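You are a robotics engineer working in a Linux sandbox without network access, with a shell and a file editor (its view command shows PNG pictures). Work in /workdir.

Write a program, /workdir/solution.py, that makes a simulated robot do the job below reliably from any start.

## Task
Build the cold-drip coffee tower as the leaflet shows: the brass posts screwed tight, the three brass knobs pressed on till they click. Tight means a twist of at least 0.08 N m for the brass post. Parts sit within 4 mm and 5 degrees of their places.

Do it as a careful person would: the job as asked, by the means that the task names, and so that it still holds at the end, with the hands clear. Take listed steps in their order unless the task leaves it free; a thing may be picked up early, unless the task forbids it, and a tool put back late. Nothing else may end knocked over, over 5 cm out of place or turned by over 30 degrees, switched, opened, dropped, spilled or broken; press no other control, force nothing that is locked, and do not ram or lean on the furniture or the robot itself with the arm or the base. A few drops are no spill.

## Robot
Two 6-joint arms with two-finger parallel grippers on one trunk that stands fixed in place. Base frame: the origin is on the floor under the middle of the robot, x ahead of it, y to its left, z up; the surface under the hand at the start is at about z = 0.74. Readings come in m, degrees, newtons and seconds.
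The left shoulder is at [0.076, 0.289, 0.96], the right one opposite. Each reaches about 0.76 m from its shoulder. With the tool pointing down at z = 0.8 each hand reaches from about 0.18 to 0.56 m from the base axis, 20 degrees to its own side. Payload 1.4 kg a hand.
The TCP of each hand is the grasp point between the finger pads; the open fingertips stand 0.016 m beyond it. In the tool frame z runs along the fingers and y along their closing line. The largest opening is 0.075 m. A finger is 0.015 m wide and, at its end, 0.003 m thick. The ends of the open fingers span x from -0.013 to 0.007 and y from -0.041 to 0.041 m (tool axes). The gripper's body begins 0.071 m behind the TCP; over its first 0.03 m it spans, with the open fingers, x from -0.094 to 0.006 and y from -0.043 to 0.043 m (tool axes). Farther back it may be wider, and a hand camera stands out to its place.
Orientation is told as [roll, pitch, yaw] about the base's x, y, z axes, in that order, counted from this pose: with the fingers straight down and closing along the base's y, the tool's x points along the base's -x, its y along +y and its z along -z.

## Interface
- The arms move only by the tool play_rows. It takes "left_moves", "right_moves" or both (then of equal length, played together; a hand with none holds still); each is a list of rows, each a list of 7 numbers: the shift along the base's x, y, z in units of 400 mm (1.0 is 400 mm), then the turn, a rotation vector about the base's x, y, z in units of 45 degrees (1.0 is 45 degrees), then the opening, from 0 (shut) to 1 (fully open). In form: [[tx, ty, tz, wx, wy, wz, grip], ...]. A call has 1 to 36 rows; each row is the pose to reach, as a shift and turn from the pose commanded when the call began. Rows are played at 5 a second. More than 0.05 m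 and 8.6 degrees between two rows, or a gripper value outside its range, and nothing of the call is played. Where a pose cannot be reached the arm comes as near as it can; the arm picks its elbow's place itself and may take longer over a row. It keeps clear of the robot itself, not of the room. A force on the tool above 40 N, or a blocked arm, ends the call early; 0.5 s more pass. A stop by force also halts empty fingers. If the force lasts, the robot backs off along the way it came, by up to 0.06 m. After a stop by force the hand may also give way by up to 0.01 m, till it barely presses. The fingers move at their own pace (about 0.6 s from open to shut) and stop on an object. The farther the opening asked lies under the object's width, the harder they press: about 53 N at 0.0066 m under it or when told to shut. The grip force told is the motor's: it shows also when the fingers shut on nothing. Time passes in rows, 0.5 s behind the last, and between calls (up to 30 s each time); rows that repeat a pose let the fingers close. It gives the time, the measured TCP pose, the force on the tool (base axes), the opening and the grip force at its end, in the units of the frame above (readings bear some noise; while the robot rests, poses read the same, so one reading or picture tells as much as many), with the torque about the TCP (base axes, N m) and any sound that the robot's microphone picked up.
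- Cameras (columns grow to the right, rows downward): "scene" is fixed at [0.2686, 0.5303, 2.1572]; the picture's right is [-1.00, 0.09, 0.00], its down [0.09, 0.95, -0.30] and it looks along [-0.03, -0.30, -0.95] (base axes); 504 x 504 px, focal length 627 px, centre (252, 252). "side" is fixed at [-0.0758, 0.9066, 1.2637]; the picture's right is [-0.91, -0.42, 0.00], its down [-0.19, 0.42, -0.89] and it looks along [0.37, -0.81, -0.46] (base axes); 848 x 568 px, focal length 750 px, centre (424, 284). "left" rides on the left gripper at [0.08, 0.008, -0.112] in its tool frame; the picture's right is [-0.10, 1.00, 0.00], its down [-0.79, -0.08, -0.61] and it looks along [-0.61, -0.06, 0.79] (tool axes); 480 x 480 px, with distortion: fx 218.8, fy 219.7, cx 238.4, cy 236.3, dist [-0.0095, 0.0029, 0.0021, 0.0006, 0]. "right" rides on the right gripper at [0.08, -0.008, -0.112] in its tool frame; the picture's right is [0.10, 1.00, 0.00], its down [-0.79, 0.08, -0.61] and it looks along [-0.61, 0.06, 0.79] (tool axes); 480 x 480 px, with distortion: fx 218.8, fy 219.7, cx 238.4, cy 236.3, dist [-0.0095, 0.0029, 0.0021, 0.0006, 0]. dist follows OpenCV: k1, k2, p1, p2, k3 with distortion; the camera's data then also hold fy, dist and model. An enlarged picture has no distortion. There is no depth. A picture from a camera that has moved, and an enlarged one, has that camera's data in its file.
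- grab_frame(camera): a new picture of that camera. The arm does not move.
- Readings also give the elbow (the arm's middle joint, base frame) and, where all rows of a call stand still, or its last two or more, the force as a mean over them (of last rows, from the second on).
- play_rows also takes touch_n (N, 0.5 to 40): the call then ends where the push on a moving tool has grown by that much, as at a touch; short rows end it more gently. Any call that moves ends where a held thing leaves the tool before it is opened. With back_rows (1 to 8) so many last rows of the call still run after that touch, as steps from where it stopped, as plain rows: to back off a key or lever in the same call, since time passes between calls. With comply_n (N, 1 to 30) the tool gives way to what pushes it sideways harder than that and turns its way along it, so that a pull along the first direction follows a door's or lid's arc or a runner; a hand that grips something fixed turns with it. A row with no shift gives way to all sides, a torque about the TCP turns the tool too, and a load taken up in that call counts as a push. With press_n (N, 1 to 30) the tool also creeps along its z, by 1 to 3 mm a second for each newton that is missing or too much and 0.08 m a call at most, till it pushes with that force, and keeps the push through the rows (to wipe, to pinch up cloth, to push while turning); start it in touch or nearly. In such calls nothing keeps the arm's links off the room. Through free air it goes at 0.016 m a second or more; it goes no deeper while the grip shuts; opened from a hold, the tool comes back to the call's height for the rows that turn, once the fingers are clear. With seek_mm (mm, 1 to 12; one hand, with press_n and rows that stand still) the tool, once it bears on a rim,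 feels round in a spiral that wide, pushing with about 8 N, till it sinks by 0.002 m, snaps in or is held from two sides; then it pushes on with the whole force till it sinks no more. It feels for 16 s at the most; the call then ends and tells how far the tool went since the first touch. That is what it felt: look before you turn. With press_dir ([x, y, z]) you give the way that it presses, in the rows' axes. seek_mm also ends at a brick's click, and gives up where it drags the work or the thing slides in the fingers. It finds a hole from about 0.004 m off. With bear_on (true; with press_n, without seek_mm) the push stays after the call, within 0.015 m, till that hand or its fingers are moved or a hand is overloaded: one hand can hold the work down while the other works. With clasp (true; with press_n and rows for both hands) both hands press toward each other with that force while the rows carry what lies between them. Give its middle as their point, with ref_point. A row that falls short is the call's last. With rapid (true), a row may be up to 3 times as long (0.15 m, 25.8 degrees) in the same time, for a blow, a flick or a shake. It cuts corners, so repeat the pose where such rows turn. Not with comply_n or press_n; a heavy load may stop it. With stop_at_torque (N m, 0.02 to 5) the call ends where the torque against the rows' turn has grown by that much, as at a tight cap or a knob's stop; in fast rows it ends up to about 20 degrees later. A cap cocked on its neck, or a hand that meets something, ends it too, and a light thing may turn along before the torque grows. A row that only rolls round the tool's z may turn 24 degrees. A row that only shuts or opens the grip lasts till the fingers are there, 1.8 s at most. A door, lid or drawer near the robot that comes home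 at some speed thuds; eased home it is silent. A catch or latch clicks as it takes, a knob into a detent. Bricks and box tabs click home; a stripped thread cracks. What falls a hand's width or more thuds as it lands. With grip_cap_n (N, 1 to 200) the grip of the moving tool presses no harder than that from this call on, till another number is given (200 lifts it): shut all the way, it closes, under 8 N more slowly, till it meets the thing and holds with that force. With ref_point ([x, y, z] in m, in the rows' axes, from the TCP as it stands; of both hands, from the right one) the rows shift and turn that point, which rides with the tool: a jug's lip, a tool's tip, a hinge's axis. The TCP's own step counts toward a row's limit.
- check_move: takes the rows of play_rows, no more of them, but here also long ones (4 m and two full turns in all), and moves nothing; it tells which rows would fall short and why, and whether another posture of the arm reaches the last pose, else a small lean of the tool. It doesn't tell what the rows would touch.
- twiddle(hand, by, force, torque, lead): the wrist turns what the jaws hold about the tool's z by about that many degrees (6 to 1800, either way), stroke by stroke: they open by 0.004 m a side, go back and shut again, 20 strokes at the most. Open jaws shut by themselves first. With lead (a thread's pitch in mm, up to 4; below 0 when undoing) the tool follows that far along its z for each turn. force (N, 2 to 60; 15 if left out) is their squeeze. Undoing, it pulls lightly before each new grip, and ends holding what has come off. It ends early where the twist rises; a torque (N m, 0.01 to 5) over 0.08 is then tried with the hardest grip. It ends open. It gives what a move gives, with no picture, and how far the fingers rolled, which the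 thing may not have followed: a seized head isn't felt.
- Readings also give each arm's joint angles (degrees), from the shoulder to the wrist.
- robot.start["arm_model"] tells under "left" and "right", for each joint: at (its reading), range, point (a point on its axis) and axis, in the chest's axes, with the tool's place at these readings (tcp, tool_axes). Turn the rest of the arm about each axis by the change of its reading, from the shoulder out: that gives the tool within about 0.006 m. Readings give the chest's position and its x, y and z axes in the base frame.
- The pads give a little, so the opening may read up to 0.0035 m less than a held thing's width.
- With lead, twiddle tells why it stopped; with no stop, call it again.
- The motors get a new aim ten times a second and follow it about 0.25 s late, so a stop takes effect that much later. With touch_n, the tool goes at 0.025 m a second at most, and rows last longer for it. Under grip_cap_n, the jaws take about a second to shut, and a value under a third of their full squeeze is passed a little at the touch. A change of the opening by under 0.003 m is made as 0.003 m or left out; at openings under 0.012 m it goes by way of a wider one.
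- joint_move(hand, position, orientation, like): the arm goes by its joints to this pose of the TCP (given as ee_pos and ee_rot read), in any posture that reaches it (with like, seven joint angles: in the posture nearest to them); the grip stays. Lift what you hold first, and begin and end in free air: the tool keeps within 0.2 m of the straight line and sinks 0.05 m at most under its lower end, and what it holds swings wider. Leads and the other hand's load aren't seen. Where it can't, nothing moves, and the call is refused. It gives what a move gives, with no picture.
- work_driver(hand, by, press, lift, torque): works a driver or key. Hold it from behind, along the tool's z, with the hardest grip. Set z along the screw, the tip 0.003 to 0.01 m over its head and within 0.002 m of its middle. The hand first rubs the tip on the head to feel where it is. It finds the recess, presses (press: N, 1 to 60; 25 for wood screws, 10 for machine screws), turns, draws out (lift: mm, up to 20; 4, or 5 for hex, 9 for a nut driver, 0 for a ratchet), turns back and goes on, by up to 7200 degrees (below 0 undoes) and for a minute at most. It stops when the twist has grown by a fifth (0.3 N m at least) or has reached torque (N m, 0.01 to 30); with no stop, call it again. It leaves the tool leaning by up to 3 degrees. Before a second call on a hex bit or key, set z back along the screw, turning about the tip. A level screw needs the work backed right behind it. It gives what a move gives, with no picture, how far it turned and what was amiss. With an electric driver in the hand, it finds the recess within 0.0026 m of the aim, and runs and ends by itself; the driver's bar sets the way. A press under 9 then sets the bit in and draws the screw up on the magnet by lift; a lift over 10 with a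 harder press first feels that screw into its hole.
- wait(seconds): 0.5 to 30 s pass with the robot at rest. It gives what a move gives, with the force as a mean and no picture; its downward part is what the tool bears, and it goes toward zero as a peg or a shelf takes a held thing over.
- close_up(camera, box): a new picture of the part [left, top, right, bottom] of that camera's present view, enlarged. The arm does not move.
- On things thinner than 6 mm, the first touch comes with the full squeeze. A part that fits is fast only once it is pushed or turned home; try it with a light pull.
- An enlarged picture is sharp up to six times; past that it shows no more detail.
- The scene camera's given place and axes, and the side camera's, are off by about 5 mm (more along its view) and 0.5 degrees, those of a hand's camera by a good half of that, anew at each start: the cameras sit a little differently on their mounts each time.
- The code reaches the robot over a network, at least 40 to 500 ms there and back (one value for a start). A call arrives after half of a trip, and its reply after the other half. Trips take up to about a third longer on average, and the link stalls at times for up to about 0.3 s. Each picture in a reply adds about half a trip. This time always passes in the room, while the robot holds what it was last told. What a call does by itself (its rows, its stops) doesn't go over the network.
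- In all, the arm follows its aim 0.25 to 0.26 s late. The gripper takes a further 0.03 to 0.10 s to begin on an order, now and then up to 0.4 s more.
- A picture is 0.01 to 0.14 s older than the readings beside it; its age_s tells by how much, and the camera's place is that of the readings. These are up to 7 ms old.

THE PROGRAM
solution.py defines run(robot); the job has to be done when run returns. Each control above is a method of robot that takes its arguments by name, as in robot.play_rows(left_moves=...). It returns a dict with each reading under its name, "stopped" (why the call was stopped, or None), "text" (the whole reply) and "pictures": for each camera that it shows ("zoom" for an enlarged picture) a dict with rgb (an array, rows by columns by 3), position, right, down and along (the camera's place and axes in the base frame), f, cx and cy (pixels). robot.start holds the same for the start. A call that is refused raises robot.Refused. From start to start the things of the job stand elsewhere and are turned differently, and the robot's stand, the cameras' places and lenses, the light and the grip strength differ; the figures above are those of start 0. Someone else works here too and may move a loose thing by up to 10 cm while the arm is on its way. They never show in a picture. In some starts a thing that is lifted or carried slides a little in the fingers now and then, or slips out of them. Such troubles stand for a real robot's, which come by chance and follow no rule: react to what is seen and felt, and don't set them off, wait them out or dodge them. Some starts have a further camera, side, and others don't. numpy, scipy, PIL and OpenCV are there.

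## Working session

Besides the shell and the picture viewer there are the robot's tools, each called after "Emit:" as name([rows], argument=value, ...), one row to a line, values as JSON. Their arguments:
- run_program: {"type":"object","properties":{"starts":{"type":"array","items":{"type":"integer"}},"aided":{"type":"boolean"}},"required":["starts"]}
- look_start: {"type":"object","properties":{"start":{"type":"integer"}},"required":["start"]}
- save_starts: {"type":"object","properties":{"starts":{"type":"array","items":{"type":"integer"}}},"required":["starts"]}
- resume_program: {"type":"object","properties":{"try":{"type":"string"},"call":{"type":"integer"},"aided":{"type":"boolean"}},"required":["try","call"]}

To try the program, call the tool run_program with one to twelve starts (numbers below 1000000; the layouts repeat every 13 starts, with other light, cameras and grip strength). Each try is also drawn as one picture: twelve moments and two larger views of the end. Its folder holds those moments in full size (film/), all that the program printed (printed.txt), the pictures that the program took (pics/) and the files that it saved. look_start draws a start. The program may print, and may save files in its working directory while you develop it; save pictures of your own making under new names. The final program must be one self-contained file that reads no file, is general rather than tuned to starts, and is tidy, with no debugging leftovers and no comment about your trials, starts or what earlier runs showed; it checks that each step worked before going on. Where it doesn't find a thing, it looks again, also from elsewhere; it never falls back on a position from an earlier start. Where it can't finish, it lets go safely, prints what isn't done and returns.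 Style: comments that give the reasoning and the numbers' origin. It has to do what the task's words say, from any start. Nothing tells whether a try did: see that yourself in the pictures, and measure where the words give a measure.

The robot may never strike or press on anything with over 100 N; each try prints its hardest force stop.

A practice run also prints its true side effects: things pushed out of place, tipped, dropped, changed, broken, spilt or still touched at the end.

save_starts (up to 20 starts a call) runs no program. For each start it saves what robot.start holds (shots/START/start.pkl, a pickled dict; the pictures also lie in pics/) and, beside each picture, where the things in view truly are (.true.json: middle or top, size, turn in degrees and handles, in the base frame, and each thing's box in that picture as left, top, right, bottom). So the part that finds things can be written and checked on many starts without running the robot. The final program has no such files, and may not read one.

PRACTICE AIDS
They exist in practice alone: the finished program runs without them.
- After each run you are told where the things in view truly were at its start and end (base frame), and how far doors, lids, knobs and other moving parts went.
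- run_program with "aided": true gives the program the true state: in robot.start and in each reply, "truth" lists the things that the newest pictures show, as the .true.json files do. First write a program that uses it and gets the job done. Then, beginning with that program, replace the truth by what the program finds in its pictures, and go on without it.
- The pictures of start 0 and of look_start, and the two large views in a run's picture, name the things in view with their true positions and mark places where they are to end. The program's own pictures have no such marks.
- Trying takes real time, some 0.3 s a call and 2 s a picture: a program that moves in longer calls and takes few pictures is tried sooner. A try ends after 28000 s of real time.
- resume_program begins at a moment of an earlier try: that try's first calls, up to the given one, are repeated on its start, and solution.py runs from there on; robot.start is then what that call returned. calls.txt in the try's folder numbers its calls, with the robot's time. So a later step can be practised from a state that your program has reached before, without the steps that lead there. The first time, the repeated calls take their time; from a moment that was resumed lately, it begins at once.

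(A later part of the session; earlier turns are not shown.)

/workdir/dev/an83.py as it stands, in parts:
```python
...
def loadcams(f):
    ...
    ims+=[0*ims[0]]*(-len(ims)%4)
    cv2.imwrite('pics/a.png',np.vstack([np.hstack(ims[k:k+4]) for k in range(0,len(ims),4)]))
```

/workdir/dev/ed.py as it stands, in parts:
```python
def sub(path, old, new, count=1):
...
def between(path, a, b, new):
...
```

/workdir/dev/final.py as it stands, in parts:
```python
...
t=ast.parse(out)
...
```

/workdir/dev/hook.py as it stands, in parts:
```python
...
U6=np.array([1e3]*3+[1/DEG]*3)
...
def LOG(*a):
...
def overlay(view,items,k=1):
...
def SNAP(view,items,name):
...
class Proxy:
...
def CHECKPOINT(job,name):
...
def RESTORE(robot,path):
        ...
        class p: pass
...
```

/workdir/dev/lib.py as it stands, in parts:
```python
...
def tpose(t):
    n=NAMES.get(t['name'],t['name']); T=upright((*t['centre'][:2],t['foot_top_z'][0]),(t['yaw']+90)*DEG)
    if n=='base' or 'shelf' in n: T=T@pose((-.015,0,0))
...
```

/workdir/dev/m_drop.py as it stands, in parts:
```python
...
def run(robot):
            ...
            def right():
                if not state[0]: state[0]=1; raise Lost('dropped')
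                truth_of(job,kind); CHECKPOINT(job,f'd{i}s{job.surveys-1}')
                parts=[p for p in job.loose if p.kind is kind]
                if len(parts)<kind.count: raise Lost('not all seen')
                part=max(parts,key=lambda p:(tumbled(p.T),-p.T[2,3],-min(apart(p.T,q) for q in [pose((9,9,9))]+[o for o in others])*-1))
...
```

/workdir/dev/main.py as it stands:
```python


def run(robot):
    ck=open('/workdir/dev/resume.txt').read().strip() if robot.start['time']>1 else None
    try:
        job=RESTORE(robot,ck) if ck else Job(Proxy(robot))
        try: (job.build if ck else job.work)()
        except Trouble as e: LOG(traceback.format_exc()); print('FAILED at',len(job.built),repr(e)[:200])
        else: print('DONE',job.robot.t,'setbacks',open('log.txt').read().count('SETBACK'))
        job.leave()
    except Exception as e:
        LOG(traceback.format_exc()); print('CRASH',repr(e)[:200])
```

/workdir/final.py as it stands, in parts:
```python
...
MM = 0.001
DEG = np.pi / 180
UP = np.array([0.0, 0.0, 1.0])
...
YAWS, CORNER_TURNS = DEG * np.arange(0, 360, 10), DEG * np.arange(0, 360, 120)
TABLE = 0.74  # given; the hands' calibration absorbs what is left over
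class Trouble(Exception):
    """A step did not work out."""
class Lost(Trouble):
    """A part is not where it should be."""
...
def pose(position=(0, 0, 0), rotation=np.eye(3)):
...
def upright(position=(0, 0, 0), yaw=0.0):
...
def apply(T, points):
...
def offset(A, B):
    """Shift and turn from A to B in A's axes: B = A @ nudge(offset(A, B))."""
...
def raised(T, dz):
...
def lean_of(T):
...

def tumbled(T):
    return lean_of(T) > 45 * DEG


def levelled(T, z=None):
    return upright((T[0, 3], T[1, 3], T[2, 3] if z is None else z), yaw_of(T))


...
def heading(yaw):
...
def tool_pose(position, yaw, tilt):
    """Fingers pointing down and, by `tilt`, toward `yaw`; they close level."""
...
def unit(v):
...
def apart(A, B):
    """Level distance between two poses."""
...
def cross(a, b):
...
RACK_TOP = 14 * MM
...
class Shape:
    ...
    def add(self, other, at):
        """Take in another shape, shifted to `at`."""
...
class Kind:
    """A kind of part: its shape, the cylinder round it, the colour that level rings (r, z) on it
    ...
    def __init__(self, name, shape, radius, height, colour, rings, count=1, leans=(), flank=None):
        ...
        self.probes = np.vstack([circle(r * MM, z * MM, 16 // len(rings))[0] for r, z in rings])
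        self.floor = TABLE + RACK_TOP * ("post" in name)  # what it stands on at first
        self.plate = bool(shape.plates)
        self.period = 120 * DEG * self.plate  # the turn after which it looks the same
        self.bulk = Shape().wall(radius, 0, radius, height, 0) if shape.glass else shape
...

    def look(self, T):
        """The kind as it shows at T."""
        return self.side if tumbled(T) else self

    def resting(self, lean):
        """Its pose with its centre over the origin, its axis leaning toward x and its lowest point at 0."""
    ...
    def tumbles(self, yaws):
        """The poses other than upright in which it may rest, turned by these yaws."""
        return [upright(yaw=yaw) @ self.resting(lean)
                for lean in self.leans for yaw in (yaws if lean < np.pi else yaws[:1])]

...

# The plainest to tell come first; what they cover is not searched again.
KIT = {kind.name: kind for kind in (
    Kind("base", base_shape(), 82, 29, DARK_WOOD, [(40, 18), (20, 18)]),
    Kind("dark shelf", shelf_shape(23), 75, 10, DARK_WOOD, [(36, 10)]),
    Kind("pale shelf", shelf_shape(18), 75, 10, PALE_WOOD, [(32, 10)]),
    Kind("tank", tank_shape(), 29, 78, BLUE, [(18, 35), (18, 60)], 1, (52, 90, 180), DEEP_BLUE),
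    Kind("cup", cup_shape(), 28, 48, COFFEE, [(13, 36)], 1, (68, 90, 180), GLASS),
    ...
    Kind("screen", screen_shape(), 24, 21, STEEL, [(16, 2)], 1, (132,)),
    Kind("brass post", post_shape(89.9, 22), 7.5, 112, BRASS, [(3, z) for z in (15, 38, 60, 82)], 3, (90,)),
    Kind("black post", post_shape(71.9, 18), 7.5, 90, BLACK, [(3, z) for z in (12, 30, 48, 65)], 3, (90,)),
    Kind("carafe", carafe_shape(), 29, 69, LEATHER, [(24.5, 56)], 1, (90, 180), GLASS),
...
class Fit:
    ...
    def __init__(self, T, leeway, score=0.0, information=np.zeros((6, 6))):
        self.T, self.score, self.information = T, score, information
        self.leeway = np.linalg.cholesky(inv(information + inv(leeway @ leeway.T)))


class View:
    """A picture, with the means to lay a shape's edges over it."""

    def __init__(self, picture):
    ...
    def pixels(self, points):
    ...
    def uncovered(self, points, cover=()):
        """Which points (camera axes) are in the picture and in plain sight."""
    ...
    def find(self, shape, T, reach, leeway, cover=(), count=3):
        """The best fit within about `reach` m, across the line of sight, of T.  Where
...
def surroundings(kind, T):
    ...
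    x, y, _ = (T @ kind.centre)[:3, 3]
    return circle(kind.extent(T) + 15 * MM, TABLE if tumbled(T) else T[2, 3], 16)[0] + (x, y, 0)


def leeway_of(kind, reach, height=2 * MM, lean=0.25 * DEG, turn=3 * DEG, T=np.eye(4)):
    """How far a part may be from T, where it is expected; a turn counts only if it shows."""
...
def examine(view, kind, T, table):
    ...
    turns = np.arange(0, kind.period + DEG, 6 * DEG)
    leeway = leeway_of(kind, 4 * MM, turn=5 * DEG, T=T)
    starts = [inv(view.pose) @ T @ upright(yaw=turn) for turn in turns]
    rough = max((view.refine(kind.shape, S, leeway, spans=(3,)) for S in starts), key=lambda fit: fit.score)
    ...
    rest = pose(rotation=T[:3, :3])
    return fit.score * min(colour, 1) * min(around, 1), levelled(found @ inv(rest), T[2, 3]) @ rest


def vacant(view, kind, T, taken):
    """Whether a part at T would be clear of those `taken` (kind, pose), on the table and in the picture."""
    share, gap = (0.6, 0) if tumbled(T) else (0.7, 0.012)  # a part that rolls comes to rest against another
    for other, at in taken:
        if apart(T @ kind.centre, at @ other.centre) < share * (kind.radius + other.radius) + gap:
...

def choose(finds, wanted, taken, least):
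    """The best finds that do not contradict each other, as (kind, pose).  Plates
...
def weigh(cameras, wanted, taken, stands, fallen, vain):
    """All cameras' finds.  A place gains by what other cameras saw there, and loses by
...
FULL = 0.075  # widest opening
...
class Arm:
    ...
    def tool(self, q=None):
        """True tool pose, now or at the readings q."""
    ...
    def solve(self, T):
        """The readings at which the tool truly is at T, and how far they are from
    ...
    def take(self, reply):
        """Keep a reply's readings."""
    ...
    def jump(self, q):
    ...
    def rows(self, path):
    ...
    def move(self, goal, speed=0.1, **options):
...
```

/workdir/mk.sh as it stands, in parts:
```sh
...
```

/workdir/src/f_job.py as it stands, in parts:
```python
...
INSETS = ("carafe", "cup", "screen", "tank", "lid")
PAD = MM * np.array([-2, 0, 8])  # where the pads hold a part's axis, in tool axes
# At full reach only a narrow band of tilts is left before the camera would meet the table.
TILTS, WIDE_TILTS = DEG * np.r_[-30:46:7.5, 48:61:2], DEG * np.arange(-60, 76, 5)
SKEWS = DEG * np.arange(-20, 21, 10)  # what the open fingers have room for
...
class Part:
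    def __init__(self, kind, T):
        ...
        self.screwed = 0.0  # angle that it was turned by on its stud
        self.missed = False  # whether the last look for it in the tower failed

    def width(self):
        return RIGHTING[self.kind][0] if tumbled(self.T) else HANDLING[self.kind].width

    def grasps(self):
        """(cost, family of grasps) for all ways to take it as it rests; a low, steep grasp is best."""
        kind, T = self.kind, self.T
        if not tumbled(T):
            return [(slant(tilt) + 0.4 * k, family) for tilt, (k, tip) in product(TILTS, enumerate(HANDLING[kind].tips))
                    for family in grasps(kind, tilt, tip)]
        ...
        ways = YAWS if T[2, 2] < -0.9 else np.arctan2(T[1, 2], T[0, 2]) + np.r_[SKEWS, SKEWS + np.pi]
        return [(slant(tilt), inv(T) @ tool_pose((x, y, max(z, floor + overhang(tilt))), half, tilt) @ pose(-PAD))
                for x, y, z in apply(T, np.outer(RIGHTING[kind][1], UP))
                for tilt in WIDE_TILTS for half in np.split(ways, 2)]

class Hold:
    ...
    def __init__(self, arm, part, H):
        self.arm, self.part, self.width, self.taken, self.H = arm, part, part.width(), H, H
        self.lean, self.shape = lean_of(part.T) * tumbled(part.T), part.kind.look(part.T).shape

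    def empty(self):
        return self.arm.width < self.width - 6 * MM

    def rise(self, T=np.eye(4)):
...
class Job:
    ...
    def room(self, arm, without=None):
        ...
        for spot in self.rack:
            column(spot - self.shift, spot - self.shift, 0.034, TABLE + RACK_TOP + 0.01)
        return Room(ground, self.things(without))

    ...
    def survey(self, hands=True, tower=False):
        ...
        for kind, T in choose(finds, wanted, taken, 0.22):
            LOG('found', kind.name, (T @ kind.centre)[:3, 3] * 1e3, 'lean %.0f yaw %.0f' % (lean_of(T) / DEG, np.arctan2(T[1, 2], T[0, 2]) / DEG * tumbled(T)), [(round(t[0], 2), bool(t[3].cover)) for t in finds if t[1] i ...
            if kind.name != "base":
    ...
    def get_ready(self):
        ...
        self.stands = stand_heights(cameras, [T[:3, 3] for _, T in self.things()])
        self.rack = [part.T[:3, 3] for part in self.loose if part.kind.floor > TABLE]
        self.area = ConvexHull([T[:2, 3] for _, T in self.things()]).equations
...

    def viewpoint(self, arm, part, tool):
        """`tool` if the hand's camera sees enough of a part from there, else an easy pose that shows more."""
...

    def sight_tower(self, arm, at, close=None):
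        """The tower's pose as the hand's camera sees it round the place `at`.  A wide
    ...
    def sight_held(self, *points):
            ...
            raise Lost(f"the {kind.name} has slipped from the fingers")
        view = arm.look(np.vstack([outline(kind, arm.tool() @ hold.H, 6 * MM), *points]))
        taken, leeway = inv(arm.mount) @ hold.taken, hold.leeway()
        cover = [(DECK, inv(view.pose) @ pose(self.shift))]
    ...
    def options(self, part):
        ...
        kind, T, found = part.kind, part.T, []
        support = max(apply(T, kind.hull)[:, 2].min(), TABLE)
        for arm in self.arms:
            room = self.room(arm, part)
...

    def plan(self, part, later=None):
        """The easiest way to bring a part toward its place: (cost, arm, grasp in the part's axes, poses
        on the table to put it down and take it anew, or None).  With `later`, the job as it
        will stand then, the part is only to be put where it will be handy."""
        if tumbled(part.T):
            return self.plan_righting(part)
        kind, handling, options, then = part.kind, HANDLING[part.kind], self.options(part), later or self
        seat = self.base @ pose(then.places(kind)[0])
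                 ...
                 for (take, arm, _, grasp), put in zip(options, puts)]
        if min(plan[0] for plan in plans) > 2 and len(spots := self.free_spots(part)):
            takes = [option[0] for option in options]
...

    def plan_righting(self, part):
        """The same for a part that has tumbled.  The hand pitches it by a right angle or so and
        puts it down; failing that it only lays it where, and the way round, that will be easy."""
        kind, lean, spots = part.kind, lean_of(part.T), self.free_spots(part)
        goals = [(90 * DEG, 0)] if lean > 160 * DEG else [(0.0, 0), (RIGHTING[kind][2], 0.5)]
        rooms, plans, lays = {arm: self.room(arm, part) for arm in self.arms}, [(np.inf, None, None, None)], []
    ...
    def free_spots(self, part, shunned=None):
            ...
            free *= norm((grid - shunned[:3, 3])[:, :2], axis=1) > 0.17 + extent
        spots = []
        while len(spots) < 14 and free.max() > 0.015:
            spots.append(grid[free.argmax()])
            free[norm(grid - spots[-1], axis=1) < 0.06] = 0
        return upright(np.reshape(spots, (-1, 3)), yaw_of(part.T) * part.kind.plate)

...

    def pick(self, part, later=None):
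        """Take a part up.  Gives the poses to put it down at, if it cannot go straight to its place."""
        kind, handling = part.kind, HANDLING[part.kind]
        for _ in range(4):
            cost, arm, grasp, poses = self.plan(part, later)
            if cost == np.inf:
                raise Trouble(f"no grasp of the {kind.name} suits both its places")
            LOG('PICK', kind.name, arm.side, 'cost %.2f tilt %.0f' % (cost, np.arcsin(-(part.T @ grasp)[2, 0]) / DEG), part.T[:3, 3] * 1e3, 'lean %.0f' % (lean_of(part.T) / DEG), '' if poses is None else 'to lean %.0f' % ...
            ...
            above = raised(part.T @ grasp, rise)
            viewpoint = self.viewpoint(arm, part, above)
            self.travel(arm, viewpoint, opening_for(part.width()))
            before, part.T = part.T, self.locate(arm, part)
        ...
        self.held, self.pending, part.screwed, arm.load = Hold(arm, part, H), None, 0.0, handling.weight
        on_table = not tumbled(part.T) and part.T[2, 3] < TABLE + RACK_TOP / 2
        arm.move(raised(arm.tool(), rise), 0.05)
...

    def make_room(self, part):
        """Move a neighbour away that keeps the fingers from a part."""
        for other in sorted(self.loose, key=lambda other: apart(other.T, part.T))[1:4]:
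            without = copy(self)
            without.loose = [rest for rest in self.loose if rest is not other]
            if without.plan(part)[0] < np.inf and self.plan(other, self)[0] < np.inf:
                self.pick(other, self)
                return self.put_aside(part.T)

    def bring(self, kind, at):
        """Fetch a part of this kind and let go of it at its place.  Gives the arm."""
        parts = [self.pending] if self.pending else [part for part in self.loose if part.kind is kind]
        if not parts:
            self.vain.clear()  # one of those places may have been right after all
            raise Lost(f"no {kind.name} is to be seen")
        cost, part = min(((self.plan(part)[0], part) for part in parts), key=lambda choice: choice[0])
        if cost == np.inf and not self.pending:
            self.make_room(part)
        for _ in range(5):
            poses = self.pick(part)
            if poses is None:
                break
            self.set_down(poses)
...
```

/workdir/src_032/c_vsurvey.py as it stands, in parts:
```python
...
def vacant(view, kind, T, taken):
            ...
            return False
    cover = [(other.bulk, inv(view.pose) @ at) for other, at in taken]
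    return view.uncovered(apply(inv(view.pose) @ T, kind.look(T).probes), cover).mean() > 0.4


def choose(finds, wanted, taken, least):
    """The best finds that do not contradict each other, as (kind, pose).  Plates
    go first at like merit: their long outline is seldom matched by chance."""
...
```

```bash
cd /workdir; cat > /tmp/e1.py <<'E'
exec(open('dev/ed.py').read())
between('a_geom.py','def tumbled(T):','def levelled','')
sub('b_shapes.py','''        self.floor = TABLE + RACK_TOP * ("post" in name)  # what it stands on at first
        self.plate = bool(shape.plates)
''','''        self.plate, self.post = bool(shape.plates), "post" in name
        self.floor = TABLE + RACK_TOP * self.post  # what it stands on at first
''')
sub('b_shapes.py','''    def look(self, T):
        """The kind as it shows at T."""
        return self.side if tumbled(T) else self
''','''    def tumbled(self, T):
        """Whether it has fallen over; a post that leans by 8 degrees needs something to lean on."""
        return lean_of(T) > (8 if self.post else 45) * DEG

    def look(self, T):
        """The kind as it shows at T."""
        return self.side if self.tumbled(T) else self
''')
sub('b_shapes.py','''        return [upright(yaw=yaw) @ self.resting(lean)
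''','''        return [upright((self.floor - TABLE) * UP, yaw) @ self.resting(lean)
''')
sub('b_shapes.py','''# The plainest to tell come first''','''PROPPED = (15, 32, 50, 70, 90)  # a post may come to lean on its neighbours at any angle

# The plainest to tell come first''')
sub('b_shapes.py','3, (90,)),\n    Kind("black','3, PROPPED),\n    Kind("black')
sub('b_shapes.py','3, (90,)),\n    Kind("carafe','3, PROPPED),\n    Kind("carafe')
sub('c_vsurvey.py','TABLE if tumbled(T) else','TABLE if kind.tumbled(T) else')
sub('c_vsurvey.py','''    share, gap = (0.6, 0) if tumbled(T) else (0.7, 0.012)  # a part that rolls comes to rest against another
''','''    share, gap = (0.6, 0) if kind.tumbled(T) else (0.7, 0.012)  # a part that rolls comes to rest against another
''')
sub('c_vsurvey.py','''    leeway = leeway_of(kind, 4 * MM, turn=5 * DEG, T=T)
''','''    propped = kind.post and kind.tumbled(T)
    leeway = leeway_of(kind, 4 * MM, *(8 * MM, 8 * DEG) * int(propped), turn=5 * DEG, T=T)
''')
sub('c_vsurvey.py','''    return fit.score * min(colour, 1) * min(around, 1), levelled(found @ inv(rest), T[2, 3]) @ rest
''','''    return fit.score * min(colour, 1) * min(around, 1), found if propped else levelled(found @ inv(rest), T[2, 3]) @ rest
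''')
F='f_job.py'
sub(F,'''        self.missed = False  # whether the last look for it in the tower failed

    def width(self):
        return RIGHTING[self.kind][0] if tumbled(self.T) else HANDLING[self.kind].width
''','''        self.missed = False  # whether the last look for it in the tower failed
        self.studied = False  # whether it was seen from two sides

    def lean(self):
        """The lean at which it would rest on the bare table."""
        return self.kind.tumbled(self.T) * (90 * DEG if self.kind.post else lean_of(self.T))

    def width(self):
        return RIGHTING[self.kind][0] if self.lean() else HANDLING[self.kind].width
''')
sub(F,'''        if not tumbled(T):
            return [(slant''','''        if not self.lean():
            return [(slant''')
sub(F,'''        return [(slant(tilt), inv(T) @ tool_pose((x, y, max(z, floor + overhang(tilt))), half, tilt) @ pose(-PAD))
                for x, y, z in apply(T, np.outer(RIGHTING[kind][1], UP))
''','''        # A steep post is taken as high up as a standing one, or its top would meet the gripper's body.
        heights = HANDLING[kind].tips + 8 * MM if kind.post and T[2, 2] > 0.5 else RIGHTING[kind][1]
        return [(slant(tilt), inv(T) @ tool_pose((x, y, max(z, floor + overhang(tilt))), half, tilt) @ pose(-PAD))
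                for x, y, z in apply(T, np.outer(heights, UP))
''')
sub(F,'''        self.lean, self.shape = lean_of(part.T) * tumbled(part.T), part.kind.look(part.T).shape

    def empty(self):
        return self.arm.width < self.width - 6 * MM
''','''        self.lean, self.shape = part.lean(), part.kind.look(part.T).shape

    def empty(self):
        return self.arm.width < (PIN / 2 if self.part.kind.post else self.width - 6 * MM)

    def hang(self):
        """Take it that a post has slid till the pads closed on its pin, the top fifth of it."""
        tips = apply(inv(self.taken), finger_points(0))[:, 2].min()
        self.H = self.taken = self.taken @ pose((tips - 0.8 * self.part.kind.height - 2 * MM) * UP)
        self.width = PIN
''')
sub(F,'''PAD = MM * np.array([-2, 0, 8])  # where the pads hold a part's axis, in tool axes
''','''PAD = MM * np.array([-2, 0, 8])  # where the pads hold a part's axis, in tool axes
PIN = 6 * MM  # the thickness of a post's pin
''')
sub(F,'''        view = arm.look(np.vstack([outline(kind, arm.tool() @ hold.H, 6 * MM), *points]))
''','''        if arm.width < hold.width - 6 * MM:
            LOG('!! HANGS')
            hold.hang()
        view = arm.look(np.vstack([outline(kind, arm.tool() @ hold.H, 6 * MM), *points]))
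''')
sub(F,"/ DEG * tumbled(T))","/ DEG * kind.tumbled(T))")
sub(F,'''            column(spot - self.shift, spot - self.shift, 0.034, TABLE + RACK_TOP + 0.01)
''','''            column(spot - self.shift, spot - self.shift, 0.034, TABLE + RACK_TOP)
            column(spot - self.shift, spot - self.shift, 0.007, TABLE + RACK_TOP + 0.01)  # its peg
''')
sub(F,"if part.kind.floor > TABLE]","if part.kind.post]")
between(F,'    def viewpoint(self, arm, part, tool):','    def sight_tower(','''    def share(self, arm, part, tool):
        """How much of a part the hand's camera sees from a pose."""
        camera = tool @ arm.mount
        return arm.lens.uncovered(apply(inv(camera) @ part.T, part.kind.hull), self.cover(camera, part, True)).mean()

    def vantages(self, arm, part, least):
        """Poses that show more than the share `least` of a part, the easiest first."""
        centre = (part.T @ part.kind.centre)[:3, 3]
        tools = np.vstack([tool_pose(centre, YAWS[::2], tilt) @ pose(-back * UP)
                           for tilt in WIDE_TILTS[6:-5:3] for back in (0.07, 0.13)])
        cost = self.room(arm).ease(arm, tools, 0.0, opening_for(part.width()), 0.0)
        return (tools[k] for k in np.argsort(cost) if cost[k] < 3 and self.share(arm, part, tools[k]) > least)

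    def check_found(self, part, score):
        if score < 0.35:
            self.vain.append((score, part.T, part.kind))
            self.pending = None
            raise Lost(f"the {part.kind.name} is not where it was")

    def study(self, part):
        """Fit a fallen post from two sides, as one picture tells its height and lean but poorly."""
        kind, centre = part.kind, (part.T @ part.kind.centre)[:3, 3]
        if part.studied or not (kind.post and part.lean()):
            return
        arm = min(self.arms, key=lambda arm: norm(arm.shoulder - centre))
        tools = np.reshape(list(self.vantages(arm, part, 0.5)), (-1, 4, 4))
        self.check_found(part, len(tools))
        rays = unit((tools @ arm.mount)[:, :3, 3] - centre)
        crossing = np.minimum(abs(cross(rays[:, None], rays) @ part.T[:3, 2]), 0.7)  # 45 degrees are enough
        views = []
        for k in divmod(crossing.argmax(), len(tools)):
            self.travel(arm, tools[k], opening_for(part.width()))
            views.append(arm.look(centre + 0.09 * np.vstack([BALL, -BALL])))

        def fit_at(T):
            score, leeway = 0.0, leeway_of(kind, 0.015, 0.01, 8 * DEG, 8 * DEG, T)
            for view in views:
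                fit = view.find(kind.shape, inv(view.pose) @ T, 0.025, leeway, self.cover(view.pose, part, True), 2)
                T, score = view.pose @ fit.T, score + fit.score / 2
                leeway = fit.widened(1.2 * MM, 0.5 * DEG)  # the arm's errors differ between postures
            return score, T
        yaws = np.arctan2(part.T[1, 2], part.T[0, 2]) + DEG * np.array([-40, -15, 0, 15, 40, 140, 180, 220])
        starts = [pose(centre - (T @ kind.centre)[:3, 3]) @ T for T in kind.tumbles(yaws)]
        score, T = max(map(fit_at, [part.T, *starts]), key=lambda fit: fit[0])
        [SNAP(view, [(kind.shape, inv(view.pose) @ T, self.cover(view.pose, part, True))], f'study {score:.2f}') for view in views]
        LOG('STUDY', kind.name, round(score, 2), (T @ kind.centre)[:3, 3] * 1e3, 'lean %.0f yaw %.0f' % (lean_of(T) / DEG, np.arctan2(T[1, 2], T[0, 2]) / DEG), 'crossing %.2f' % crossing.max())
        self.check_found(part, score)
        part.T, part.studied = T, True

    def locate(self, arm, part):
        """A loose part's pose as the hand's camera sees it now."""
        kind, doubted = part.kind, part.kind in self.fallen and part is not self.pending
        reach = 0.03 if doubted else 0.015
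        view = arm.look(outline(kind, part.T, reach))
        cover = self.cover(view.pose, part, frame=True)

        def fit_at(T):
            if kind.tumbled(T):  # it may lean on something
                leeway = leeway_of(kind, reach, 4 * MM, 3 * DEG, 7 * DEG, T)
            else:  # a post may stand on the rack or on the table
                leeway = leeway_of(kind, reach, 3 * MM + (kind.floor - TABLE) / 3, 0.25 * DEG + lean_of(T) / 4, T=T)
            return view.find(kind.look(T).shape, inv(view.pose) @ T, reach, leeway, cover, count=4)
        fit = fit_at(part.T)
        if part.lean() and not part.studied:  # from afar its ends are easily mixed up
            spot = pose((*(part.T @ kind.centre)[:2, 3], TABLE))
            yaws = np.arctan2(part.T[1, 2], part.T[0, 2]) + np.array([0, np.pi])
            others = [fit_at(spot @ T) for T in [np.eye(4), *kind.tumbles(yaws)]]
            fit = max([fit, *others], key=lambda other: other.score + 0.02 * (other is fit))
        T = view.pose @ fit.T
        SNAP(view, [(kind.look(T).shape, fit.T, cover)], f'locate {kind.name} {fit.score:.2f}')
        LOG('locate', kind.name, round(fit.score, 2), offset(part.T, T) * U6)
        self.check_found(part, fit.score)
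        return levelled(T) if lean_of(T) < 4 * DEG else T

''')
sub('c_vision.py','''        self.leeway = np.linalg.cholesky(inv(information + inv(leeway @ leeway.T)))
''','''        self.leeway = np.linalg.cholesky(inv(information + inv(leeway @ leeway.T)))

    def widened(self, shift, turn):
        """The leeway with such errors of the camera's own pose added."""
        return np.linalg.cholesky(self.leeway @ self.leeway.T + np.diag(np.repeat([shift, turn], 3) ** 2))
''')
sub(F,'''        support = max(apply(T, kind.hull)[:, 2].min(), TABLE)
''','''        support = max(apply(T, kind.hull)[:, 2].min(), TABLE) + 3 * MM  # heights are known to about so much
''')
sub(F,'''    def plan(self, part, later=None):
        """The easiest way to bring a part toward its place: (cost, arm, grasp in the part's axes, poses
        on the table to put it down and take it anew, or None).  With `later`, the job as it
        will stand then, the part is only to be put where it will be handy."""
        if tumbled(part.T):
            return self.plan_righting(part)
''','''    def plan(self, part, later=None, spots=None):
        """The easiest way to bring a part toward its place: (cost, arm, grasp in the part's axes, poses
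        on the table to put it down and take it anew, or None).  With `later`, the job as it will stand
        then, the part is only to be put where it will be handy, at one of these `spots` or any."""
        spots = self.free_spots(part) if spots is None else spots
        if part.lean():
            return self.plan_righting(part, spots)
''')
sub(F,"> 2 and len(spots := self.free_spots(part)):","> 2 and len(spots):")
sub(F,"    def plan_righting(self, part):","    def plan_righting(self, part, spots):")
sub(F,"        kind, lean, spots = part.kind, lean_of(part.T), self.free_spots(part)\n","        kind, lean = part.kind, part.lean()\n")
sub(F,'''    def pick(self, part, later=None):
        """Take a part up.  Gives the poses to put it down at, if it cannot go straight to its place."""
        kind, handling = part.kind, HANDLING[part.kind]
        for _ in range(4):
            cost, arm, grasp, poses = self.plan(part, later)
            if cost == np.inf:
                raise Trouble(f"no grasp''','''    def pick(self, part, later=None, spots=None):
        """Take a part up.  Gives the poses to put it down at, if it cannot go straight to its place."""
        kind, handling = part.kind, HANDLING[part.kind]
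        self.study(part)
        for _ in range(4):
            cost, arm, grasp, poses = self.plan(part, later, spots)
            if cost == np.inf:  # it, or what is in the way, may have been seen wrongly
                raise Lost(f"no grasp''')
sub(F,'''            viewpoint = self.viewpoint(arm, part, above)
''','''            seen = self.share(arm, part, above)
            seen < 0.8 and LOG('  share', seen)
            viewpoint = above if seen > 0.5 else next(self.vantages(arm, part, seen + 0.4), above)
''')
sub(F,"on_table = not tumbled(part.T) and","on_table = not part.lean() and")
between(F,'    def make_room(self, part):','    def bring(','''    def make_room(self, part):
        """Move one of the things that keep the hands from a part, or from the spots to take it anew at."""
        def cost(others):
            job = copy(self)
            job.loose = [part, *others]
            return job.plan(part)[0]
        limit, harmless, blocking = cost([]) + 6, [], []
        if self.plan(part)[0] <= limit:
            return
        # On a table thought bare they are put back, the farthest first; the order varies after each survey.
        luck = np.random.default_rng(self.surveys)
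        for other in sorted(self.loose, key=lambda other: luck.uniform(0, 0.1) - apart(other.T, part.T)):
            if other is not part:
                (harmless if cost([*harmless, other]) < limit else blocking).append(other)
        LOG('BLOCKING', limit, [(other.kind.name, other.T[:2, 3] * 1e3) for other in blocking])
        for other in blocking:
            spots = self.free_spots(other)
            spots = spots[[k for k, spot in enumerate(spots) if cost([*harmless, Part(other.kind, spot)]) < limit]]
            if self.plan(other, self, spots)[0] < np.inf:
                return self.set_down(self.pick(other, self, spots))

''')
sub(F,'''        if cost == np.inf and not self.pending:
            self.make_room(part)
''','''        self.study(part)
        if (cost > 6 or part.lean()) and not self.pending:
            self.make_room(part)
''')
E
python3 /tmp/e1.py && ./mk.sh; grep -n "def cross" -A3 src/a_geom.py; grep -n "def unit" -A2 src/a_geom.py; cat dev/final.py
```

```text
attr? fit any 1120
125:def cross(a, b):
126-    return a[..., [1, 2, 0]] * b[..., [2, 0, 1]] - a[..., [2, 0, 1]] * b[..., [1, 2, 0]]
116:def unit(v):
117-    return v / (norm(v, axis=-1, keepdims=True) + 1e-12)
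118-
import ast,glob,re
src=''.join(open(f).read() for f in sorted(glob.glob('/workdir/src/[a-f]_*.py')))
HOOKS={'LOG','STATUS','SNAP','DUMP','CHECKPOINT'}
def hook(v):
    if isinstance(v,ast.BoolOp): v=v.values[-1]
    return isinstance(v,ast.Call) and isinstance(v.func,ast.Name) and v.func.id in HOOKS
drop=set()
for n in ast.walk(ast.parse(src)):
    if isinstance(n,ast.Expr) and hook(n.value): drop|=set(range(n.lineno,n.end_lineno+1))
out=''.join(l for k,l in enumerate(src.splitlines(True),1) if k not in drop)
out=re.sub(r'\n+(# -{20,} \w[^\n]*\n)',r'\n\n\n\1',out)
ast.parse(out); assert not re.search(r'\b(LOG|STATUS|SNAP|DUMP|CHECKPOINT|U6)\b',out)
open('/workdir/final.py','w').write(out)
L=out.splitlines(); print(len(L),'lines')
for k,l in enumerate(L,1):
    if len(l)>120: print(k,len(l),l.strip()[:70])
t=ast.parse(out)
# unused names
loads={n.id for n in ast.walk(t) if isinstance(n,ast.Name) and isinstance(n.ctx,ast.Load)}|{n.attr for n in ast.walk(t) if isinstance(n,ast.Attribute) and isinstance(n.ctx,ast.Load)}
for n in ast.walk(t):
    if isinstance(n,(ast.FunctionDef,ast.ClassDef)) and n.name not in loads and n.name not in('run','__init__'): print('unused def',n.name)
    if isinstance(n,ast.Attribute) and isinstance(n.ctx,ast.Store) and n.attr not in loads: print('unused attr',n.attr)
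    if isinstance(n,ast.Name) and isinstance(n.ctx,ast.Store) and n.id not in loads and n.id!='_': print('unused name',n.id)
    if isinstance(n,ast.FunctionDef):
        ld={m.id for m in ast.walk(n) if isinstance(m,ast.Name) and isinstance(m.ctx,ast.Load)}
        for v in {m.id for m in ast.walk(n) if isinstance(m,ast.Name) and isinstance(m.ctx,ast.Store)}|{a.arg for a in n.args.args}:
            if v not in ld and v not in('_','self'): print('unused local',n.name,v)
```

```bash
cd /workdir; python3 - <<'E'
s=open('dev/final.py').read()
s=s.replace("    if isinstance(v,ast.BoolOp): v=v.values[-1]\n","    if isinstance(v,ast.BoolOp): v=v.values[-1]\n    if isinstance(v,ast.ListComp): v=v.elt\n")
open('dev/final.py','w').write(s)
E
cat > dev/an82.py <<'E'
exec(open('/workdir/dev/plan_all.py').read().split("if __name__")[0])
LOG=print
job=RESTORE(None,'runs/032_start140/ck04_566.pkl')
car=[p for p in job.loose if p.kind.name=='carafe'][0]; cur=[]
def pick(part,later=None,spots=None):
    cur[:]=[part]; pl=job.plan(part,later,spots); print('PICK',part.kind.name,pl[0],pl[1].side); return pl[3]
def set_down(poses): cur[0].T=poses[0]; print('->',poses[0][:2,3])
job.pick,job.set_down=pick,set_down
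for k in range(3):
    t0=time.time(); job.make_room(car); pl=job.plan(car); print(pl[0],pl[1].side,pl[3] is not None and pl[3][0][:2,3],time.time()-t0)
E
python3 dev/an82.py
cat > dev/an84.py <<'E'
exec(open('/workdir/dev/an83.py').read().split("if __name__")[0])
job=RESTORE(None,'runs/032_start146/ck02_304.pkl'); cams=loadcams('runs/032_start146/cams1.pkl')
for fallen in ({BRASS_POST},{BRASS_POST,KIT['black post']}):
    t0=time.time(); wanted=job.lacking(); taken=job.tower()
    finds=weigh(cams,wanted,taken,job.stands,fallen,[])
    for kind,T in choose(finds,wanted,taken,.22):
        if kind.post: print(kind.name,(T@kind.centre)[:3,3]*1e3,'lean %.0f yaw %.0f'%(lean_of(T)/DEG,np.arctan2(T[1,2],T[0,2])/DEG),[(round(t[0],2),bool(t[3].cover)) for t in finds if t[1] is T])
    print(time.time()-t0, job.shift)
E
python3 dev/an84.py
```

```text
BLOCKING 12.330543839298176 [('cup', array([502.44, -31.73]))]
PICK cup 1.7537854607308465 right
-> [ 0.48 -0.02]
9.077511798493287 right [0.59 0.06] 16.915977954864502
9.077511798493287 right [0.59 0.06] 1.7094943523406982
9.077511798493287 right [0.59 0.06] 1.709015130996704
black post [414.74 256.83 799.  ] lean 0 yaw 0 [(0.89, True)]
brass post [439.97 307.78 801.65] lean 31 yaw -180 [(0.84, True)]
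brass post [470.77 247.38 810.  ] lean 0 yaw 0 [(0.82, True)]
black post [405.77 205.79 799.  ] lean 0 yaw 0 [(0.82, True)]
black post [409.22 309.34 799.  ] lean 0 yaw 0 [(0.38, True)]
121.89395666122437 [ 0.   -0.01  0.  ]
black post [414.74 256.83 799.  ] lean 0 yaw 0 [(0.89, True)]
brass post [439.97 307.78 801.65] lean 31 yaw -180 [(0.84, True)]
brass post [470.77 247.38 810.  ] lean 0 yaw 0 [(0.82, True)]
black post [405.77 205.79 799.  ] lean 0 yaw 0 [(0.82, True)]
black post [390.4  162.66 786.21] lean 49 yaw -114 [(0.68, True)]
241.20823979377747 [ 0.   -0.01  0.  ]
```

```bash
cd /workdir; cat > /tmp/e2.py <<'E'
exec(open('dev/ed.py').read())
F='f_job.py'
sub(F,'''        spots = []
        while len(spots) < 14 and free.max() > 0.015:
            spots.append(grid[free.argmax()])
            free[norm(grid - spots[-1], axis=1) < 0.06] = 0
''','''        spots, spacing = [], max(0.06, 5 * CELL * np.sqrt(np.sum(free > 0.015) / 16))  # to make 16 or so
        while free.max() > 0.015:
            spots.append(grid[free.argmax()])
            free[norm(grid - spots[-1], axis=1) < spacing] = 0
''')
sub(F,'''            spots = spots[[k for k, spot in enumerate(spots) if cost([*harmless, Part(other.kind, spot)]) < limit]]
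            if self.plan(other, self, spots)[0] < np.inf:
                return self.set_down(self.pick(other, self, spots))
''','''            costs = np.array([cost([*harmless, Part(other.kind, spot)]) for spot in spots])
            for good in (spots[costs < limit - 4], spots[costs < limit]):
                if self.plan(other, self, good)[0] < np.inf:
                    return self.set_down(self.pick(other, self, good))
''')
sub('c_vsurvey.py','''    cover = [(other.bulk, inv(view.pose) @ at) for other, at in taken]
    return view.uncovered(apply(inv(view.pose) @ T, kind.look(T).probes), cover).mean() > 0.4
''','''    cover = [(other.bulk, inv(view.pose) @ at) for other, at in taken]
    probes = apply(inv(view.pose) @ T, kind.look(T).probes)
    # Some tumbled pose in front of its like looks just the same.
    likes = [thing for thing, (other, _) in zip(cover, taken) if other is kind and kind.tumbled(T)]
    return (view.uncovered(probes, cover) & view.uncovered(2 * probes, likes)).mean() > 0.4
''')
E
python3 /tmp/e2.py; python3 dev/an82.py; cat > dev/an85.py <<'E'
exec(open('/workdir/dev/an83.py').read().split("if __name__")[0])
job=RESTORE(None,'runs/032_start146/ck02_304.pkl'); cams=loadcams('runs/032_start146/cams1.pkl')
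import cProfile,pstats
wanted=job.lacking(); taken=job.tower()
cProfile.run("finds=weigh(cams,wanted,taken,job.stands,{KIT['black post']},[])",'/tmp/p')
pstats.Stats('/tmp/p').sort_stats('cumtime').print_stats(14)
for kind,T in choose(finds,wanted,taken,.22):
    if kind.post: print(kind.name,(T@kind.centre)[:3,3]*1e3,'lean %.0f yaw %.0f'%(lean_of(T)/DEG,np.arctan2(T[1,2],T[0,2])/DEG),[(round(t[0],2),bool(t[3].cover)) for t in finds if t[1] is T])
print([[len(p) for v,p in c] for c in cams])
E
python3 dev/an85.py | cut -c1-150 | grep -v "^$"
```

```text
BLOCKING 8.86471631868401 [('cup', array([502.44, -31.73]))]
PICK cup 2.066551012324515 left
-> [0.58 0.33]
2.961551022234154 right [ 0.51 -0.03] 17.940155029296875
2.961551022234154 right [ 0.51 -0.03] 1.9355778694152832
2.961551022234154 right [ 0.51 -0.03] 2.0904860496520996
Tue Dec 29 12:53:48 2026    /tmp/p
         53416595 function calls (53415531 primitive calls) in 150.790 seconds
   Ordered by: cumulative time
   List reduced from 242 to 14 due to restriction <14>
   ncalls  tottime  percall  cumtime  percall filename:lineno(function)
        1    0.000    0.000  150.789  150.789 {built-in method builtins.exec}
        1    0.000    0.000  150.789  150.789 <string>:1(<module>)
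        1    0.030    0.030  150.789  150.789 /workdir/src/c_vsurvey.py:149(weigh)
        3    0.596    0.199  150.697   50.232 /workdir/src/c_vsurvey.py:123(detect)
    15200    2.171    0.000  136.235    0.009 /workdir/src/c_vsurvey.py:46(hints)
  1292866    5.867    0.000  107.718    0.000 /workdir/src/c_vsurvey.py:54(seen)
  1292866   81.774    0.000   81.774    0.000 {warpPerspective}
    18491    2.017    0.000   75.537    0.004 {built-in method builtins.sum}
   821312    4.177    0.000   73.059    0.000 /workdir/src/c_vsurvey.py:70(<genexpr>)
    45600    0.477    0.000   41.581    0.001 /workdir/src/c_vsurvey.py:58(<genexpr>)
    16904    1.652    0.000    6.162    0.000 /workdir/src/b_shapes.py:75(edges)
   451474    5.936    0.000    5.936    0.000 {method 'reduce' of 'numpy.ufunc' objects}
  1500687    4.747    0.000    5.622    0.000 /workdir/src/a_geom.py:66(apply)
black post [414.74 256.83 799.  ] lean 0 yaw 0 [(0.89, True)]
brass post [470.77 247.38 810.  ] lean 0 yaw 0 [(0.82, True)]
black post [405.77 205.79 799.  ] lean 0 yaw 0 [(0.82, True)]
black post [390.4  162.66 786.21] lean 49 yaw -114 [(0.68, True)]
brass post [465.78 278.34 810.  ] lean 0 yaw 0 [(0.32, False)]
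[[4, 4, 4, 4, 4, 4, 4, 4], [1, 1, 1, 1, 1, 1, 1, 1, 1, 1, 1, 1, 1, 1, 1, 1, 1, 1, 1, 1, 1, 1, 1, 1], [1, 1, 1, 1, 1, 1, 1, 1, 1, 1, 1, 1, 1, 1, 1, 1, 
```

```bash
cd /workdir; cat > dev/an86.py <<'E'
exec(open('/workdir/dev/an83.py').read().split("if __name__")[0])
job=RESTORE(None,'runs/032_start146/ck02_304.pkl'); cams=loadcams('runs/032_start146/cams1.pkl')
cams=[[(v,p[(abs(p-(.42,.25,.74))<.17).all(1)]) for v,p in c] for c in cams[:2]]
wanted={KIT['black post']:3}; taken=job.tower()
finds=weigh(cams,wanted,taken,job.stands,{KIT['black post']},[])
ims=[]
for m,T,kind,v in sorted(finds,key=lambda f:-f[0])[:12]:
    im=overlay(v,[(kind.shape,inv(v.pose)@T,[])]); c=(T@kind.centre)[:3,3]; u=v.pixels(apply(inv(v.pose),c)); r=.08*v.focal[0]/norm(v.pose[:3,3]-c)
    im=cv2.resize(cv2.getRectSubPix(im,(int(2*r),)*2,tuple(map(float,u))),(280,280)); cv2.putText(im,'%.2f %s l%.0f'%(m,(c*1e3).astype(int),lean_of(T)/DEG),(3,16),0,.5,(0,0,255),2); ims.append(im)
cv2.imwrite('pics/a.png',np.vstack([np.hstack(ims[k:k+4]) for k in range(0,12,4)]))
E
python3 dev/an86.py
```

```text
(no output)
```

View /workdir/pics/a.png

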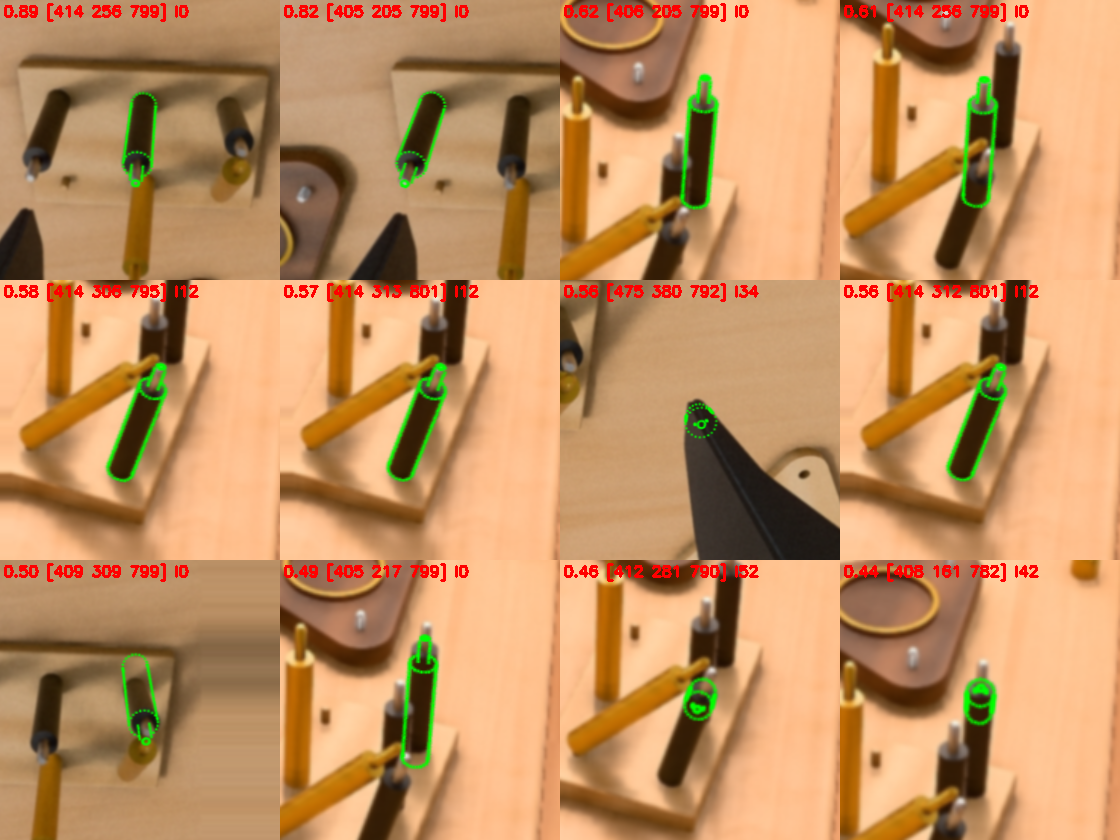

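```bash
cd /workdir; cat > /tmp/e3.py <<'E'
exec(open('dev/ed.py').read())
sub('c_vsurvey.py','''    probes = apply(inv(view.pose) @ T, kind.look(T).probes)
    # Some tumbled pose in front of its like looks just the same.
    likes = [thing for thing, (other, _) in zip(cover, taken) if other is kind and kind.tumbled(T)]
    return (view.uncovered(probes, cover) & view.uncovered(2 * probes, likes)).mean() > 0.4
''','''    probes = apply(inv(view.pose) @ T, kind.look(T).probes)
    if kind.post and kind.tumbled(T):  # end on it would match any spot, in front of another post that post
        likes = [thing for thing, (other, _) in zip(cover, taken) if other is kind]
        if abs(unit(T[:3, 3] - view.pose[:3, 3]) @ T[:3, 2]) > 0.92 or view.uncovered(2 * probes, likes).mean() < 0.4:
            return False
    return view.uncovered(probes, cover).mean() > 0.4
''')
E
python3 /tmp/e3.py
cat > dev/m_post.py <<'E'


def truth_of(job,kind):
    r=job.robot.r.close_up(camera='scene',box=[0,0,504,504]); job.robot.n+=1
    for t in r.get('truth') or []:
        if 'post' in t['name'] and 'rack' not in t['name'] and (t['tilt'] or t['foot_top_z'][0]<.75): LOG('  TRUTH',t['name'],(np.array(t['centre'])+job.shift)*1e3,'tilt',t['tilt'],t['foot_top_z'])
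def run(robot):
    n=int(os.getcwd().split('start')[1]); rng=np.random.default_rng(n); BLACK_POST=KIT['black post']
    ck=open('/workdir/dev/resume.txt').read().strip() if robot.start['time']>1 else None
    todo=[None]; lift=Job.sight_held; survey=Job.survey; sits=Job.sits
    def sight_held(job,*a):
        what,todo[0]=todo[0],None; hold=job.held; arm=hold.arm
        if what and hold.part.kind.post:
            T=arm.tool(); foot=(T@hold.H)[2,3]-TABLE-RACK_TOP
            if what=='pin':
                arm.move(raised(T,-foot-MM),.04); arm.grip(.02); tips=apply(arm.tool(),finger_points(0))[:,2].min()
                arm.move(raised(arm.tool(),TABLE+RACK_TOP+.8*hold.part.kind.height+rng.uniform(.004,.011)-tips),.04); arm.grip(0); arm.move(raised(arm.tool(),.045),.05); LOG('PINNED',arm.width)
            else:
                way=heading(rng.random()*6.28)*(rng.uniform(.003,.012) if what=='way' else .001)
                G=raised(T,(rng.uniform(.02,.06) if what=='lift' else .075)-foot); arm.move(G,.05)
                Q=arm.solve(pose(np.outer(np.arange(1,6),way))@G)[0]; rows=arm.rows(Q); k=list(rows)[0]
                for r in rows[k][rng.integers(1,4):]: r[6]=(hold.width+4*MM)/FULL
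                arm.take(job.robot.play_rows(**rows)); arm.jump(arm.q); arm.move(raised(arm.tool(),.06),.06); arm.grip(0); LOG('DROPPED',what,hold.part.kind.name); raise Lost('dropped')
        return lift(job,*a)
    def survey2(job,*a,**k):
        c=survey(job,*a,**k)
        if job.area is not None: truth_of(job,None); CHECKPOINT(job,f's{job.surveys-1}')
        return c
    def sits2(job,arm,at):
        f,job.pending.fast=job.pending.fast,False; p=job.pending; r=sits(job,arm,at); p.fast=f; return r
    Job.sight_held,Job.survey,Job.sits=sight_held,survey2,sits2; Job.tighten=lambda job,p,at:(True,job.last)
    res=[]
    try:
        job=RESTORE(robot,ck) if ck else Job(Proxy(robot))
        if not ck:
            for arm in job.arms: arm.jump(arm.solve(job.parking(arm))[0])
            job.persist(job.get_ready)
        whats=list(rng.permutation(['pin','lift','way']))
        while job.due() is BRASS_POST:
            CHECKPOINT(job,f'{len(job.built):02d}'); at=job.places(BRASS_POST)[0]; todo[0]=None if ck else whats.pop(); res.append(todo[0])
            job.persist(lambda: job.fit_part(BRASS_POST,at))
        res.append('brass ok'); job.due=lambda: BLACK_POST; job.fallen.discard(BRASS_POST)
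        for what in ('way','lift'):
            if ck: break
            def drop():
                parts=[p for p in job.loose if p.kind is BLACK_POST and not p.lean() and p.T[2,3]>TABLE+.007]
                if parts: todo[0]=what; job.pick(parts[rng.integers(len(parts))])
                raise Lost('none')
            try: drop()
            except Trouble as e: job.free_hands(e)
            res.append(what); job.fallen.add(BLACK_POST); job.survey()
        def right():
            for _ in range(8):
                parts=[p for p in job.loose if p.kind is BLACK_POST]
                if len(parts)<3: raise Lost('not all seen')
                parts=[p for p in parts if p.lean()]
                if not parts: return
                part=min(parts,key=lambda p:job.plan(p)[0]); job.study(part); job.make_room(part); poses=job.pick(part)
                job.set_down(poses) if poses is not None else job.put_aside()
            raise Trouble('loop')
        job.persist(right); res.append('black ok')
    except Exception as e:
        LOG(traceback.format_exc()); res.append('FAIL '+repr(e)[:200])
    job.leave(); truth_of(job,None); print(*res)
E
./mk.sh dev/m_post.py
```

```text
attr? fit any 1125
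```

```bash
cd /workdir; echo /workdir/runs/032_start146/ck03_503.pkl > dev/resume.txt; sed 's/try: (job.build if ck else job.work)()/try: job.persist(lambda: job.fit_part(BRASS_POST,job.places(BRASS_POST)[0]))/' dev/main.py > dev/m_one.py; ./mk.sh dev/m_one.py
```

```text
attr? fit any 1125
```

Emit:
resume_program(try="032_start146", call=503)

```text
start 146: the program ran to its end; ended at 1092 s after 256 calls; force stops 0; side effects: none; picture: runs/033_start146/film.png
truly, at the start (base frame, m): tower base middle [0.494, 0.058, 0.754], turned -94.0 degrees; black post middle [0.421, 0.315, 0.799], turned -100.0 degrees; black post middle [0.413, 0.263, 0.799], turned -100.0 degrees; black post middle [0.404, 0.212, 0.799], turned -100.0 degrees; dark shelf middle [0.637, 0.236, 0.745], turned -80.0 degrees; pale shelf middle [0.62, 0.447, 0.745], turned -157.0 degrees; glass carafe middle [0.627, 0.011, 0.774], turned -62.0 degrees; grounds cup middle [0.486, -0.317, 0.764], turned 130.0 degrees; drip screen middle [0.624, -0.161, 0.75], turned 112.0 degrees; blue water tank middle [0.47, -0.182, 0.779], turned 97.0 degrees; tank lid middle [0.37, -0.273, 0.755], turned -81.0 degrees; brass post middle [0.477, 0.305, 0.81], turned -100.0 degrees; brass knob middle [0.498, -0.082, 0.75], turned -56.0 degrees; brass post middle [0.468, 0.254, 0.81], turned -100.0 degrees; brass knob middle [0.355, -0.024, 0.75], turned -52.0 degrees; brass post middle [0.459, 0.203, 0.81], turned -100.0 degrees
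truly, at the end (base frame, m): tower base middle [0.488, 0.061, 0.754], turned -96.0 degrees; black post middle [0.422, 0.315, 0.799], turned -96.0 degrees; black post middle [0.413, 0.263, 0.799], turned -100.0 degrees; black post middle [0.404, 0.212, 0.799], turned -100.0 degrees; dark shelf middle [0.637, 0.236, 0.745], turned -80.0 degrees; pale shelf middle [0.62, 0.447, 0.745], turned -157.0 degrees; glass carafe middle [0.627, 0.011, 0.774], turned -62.0 degrees; grounds cup middle [0.486, -0.317, 0.764], turned 130.0 degrees; drip screen middle [0.624, -0.161, 0.75], turned 112.0 degrees; blue water tank middle [0.47, -0.182, 0.779], turned 97.0 degrees; tank lid middle [0.37, -0.273, 0.755], turned -81.0 degrees; brass post middle [0.438, 0.013, 0.814], turned 111.0 degrees; brass knob middle [0.498, -0.082, 0.75], turned -56.0 degrees; brass post middle [0.449, 0.117, 0.814], turned -109.0 degrees; brass knob middle [0.355, -0.024, 0.75], turned -52.0 degrees; brass post middle [0.533, 0.056, 0.814], turned -116.0 degrees
Setback: the brass post is not where it was.
DONE 1080.8 setbacks 1
```

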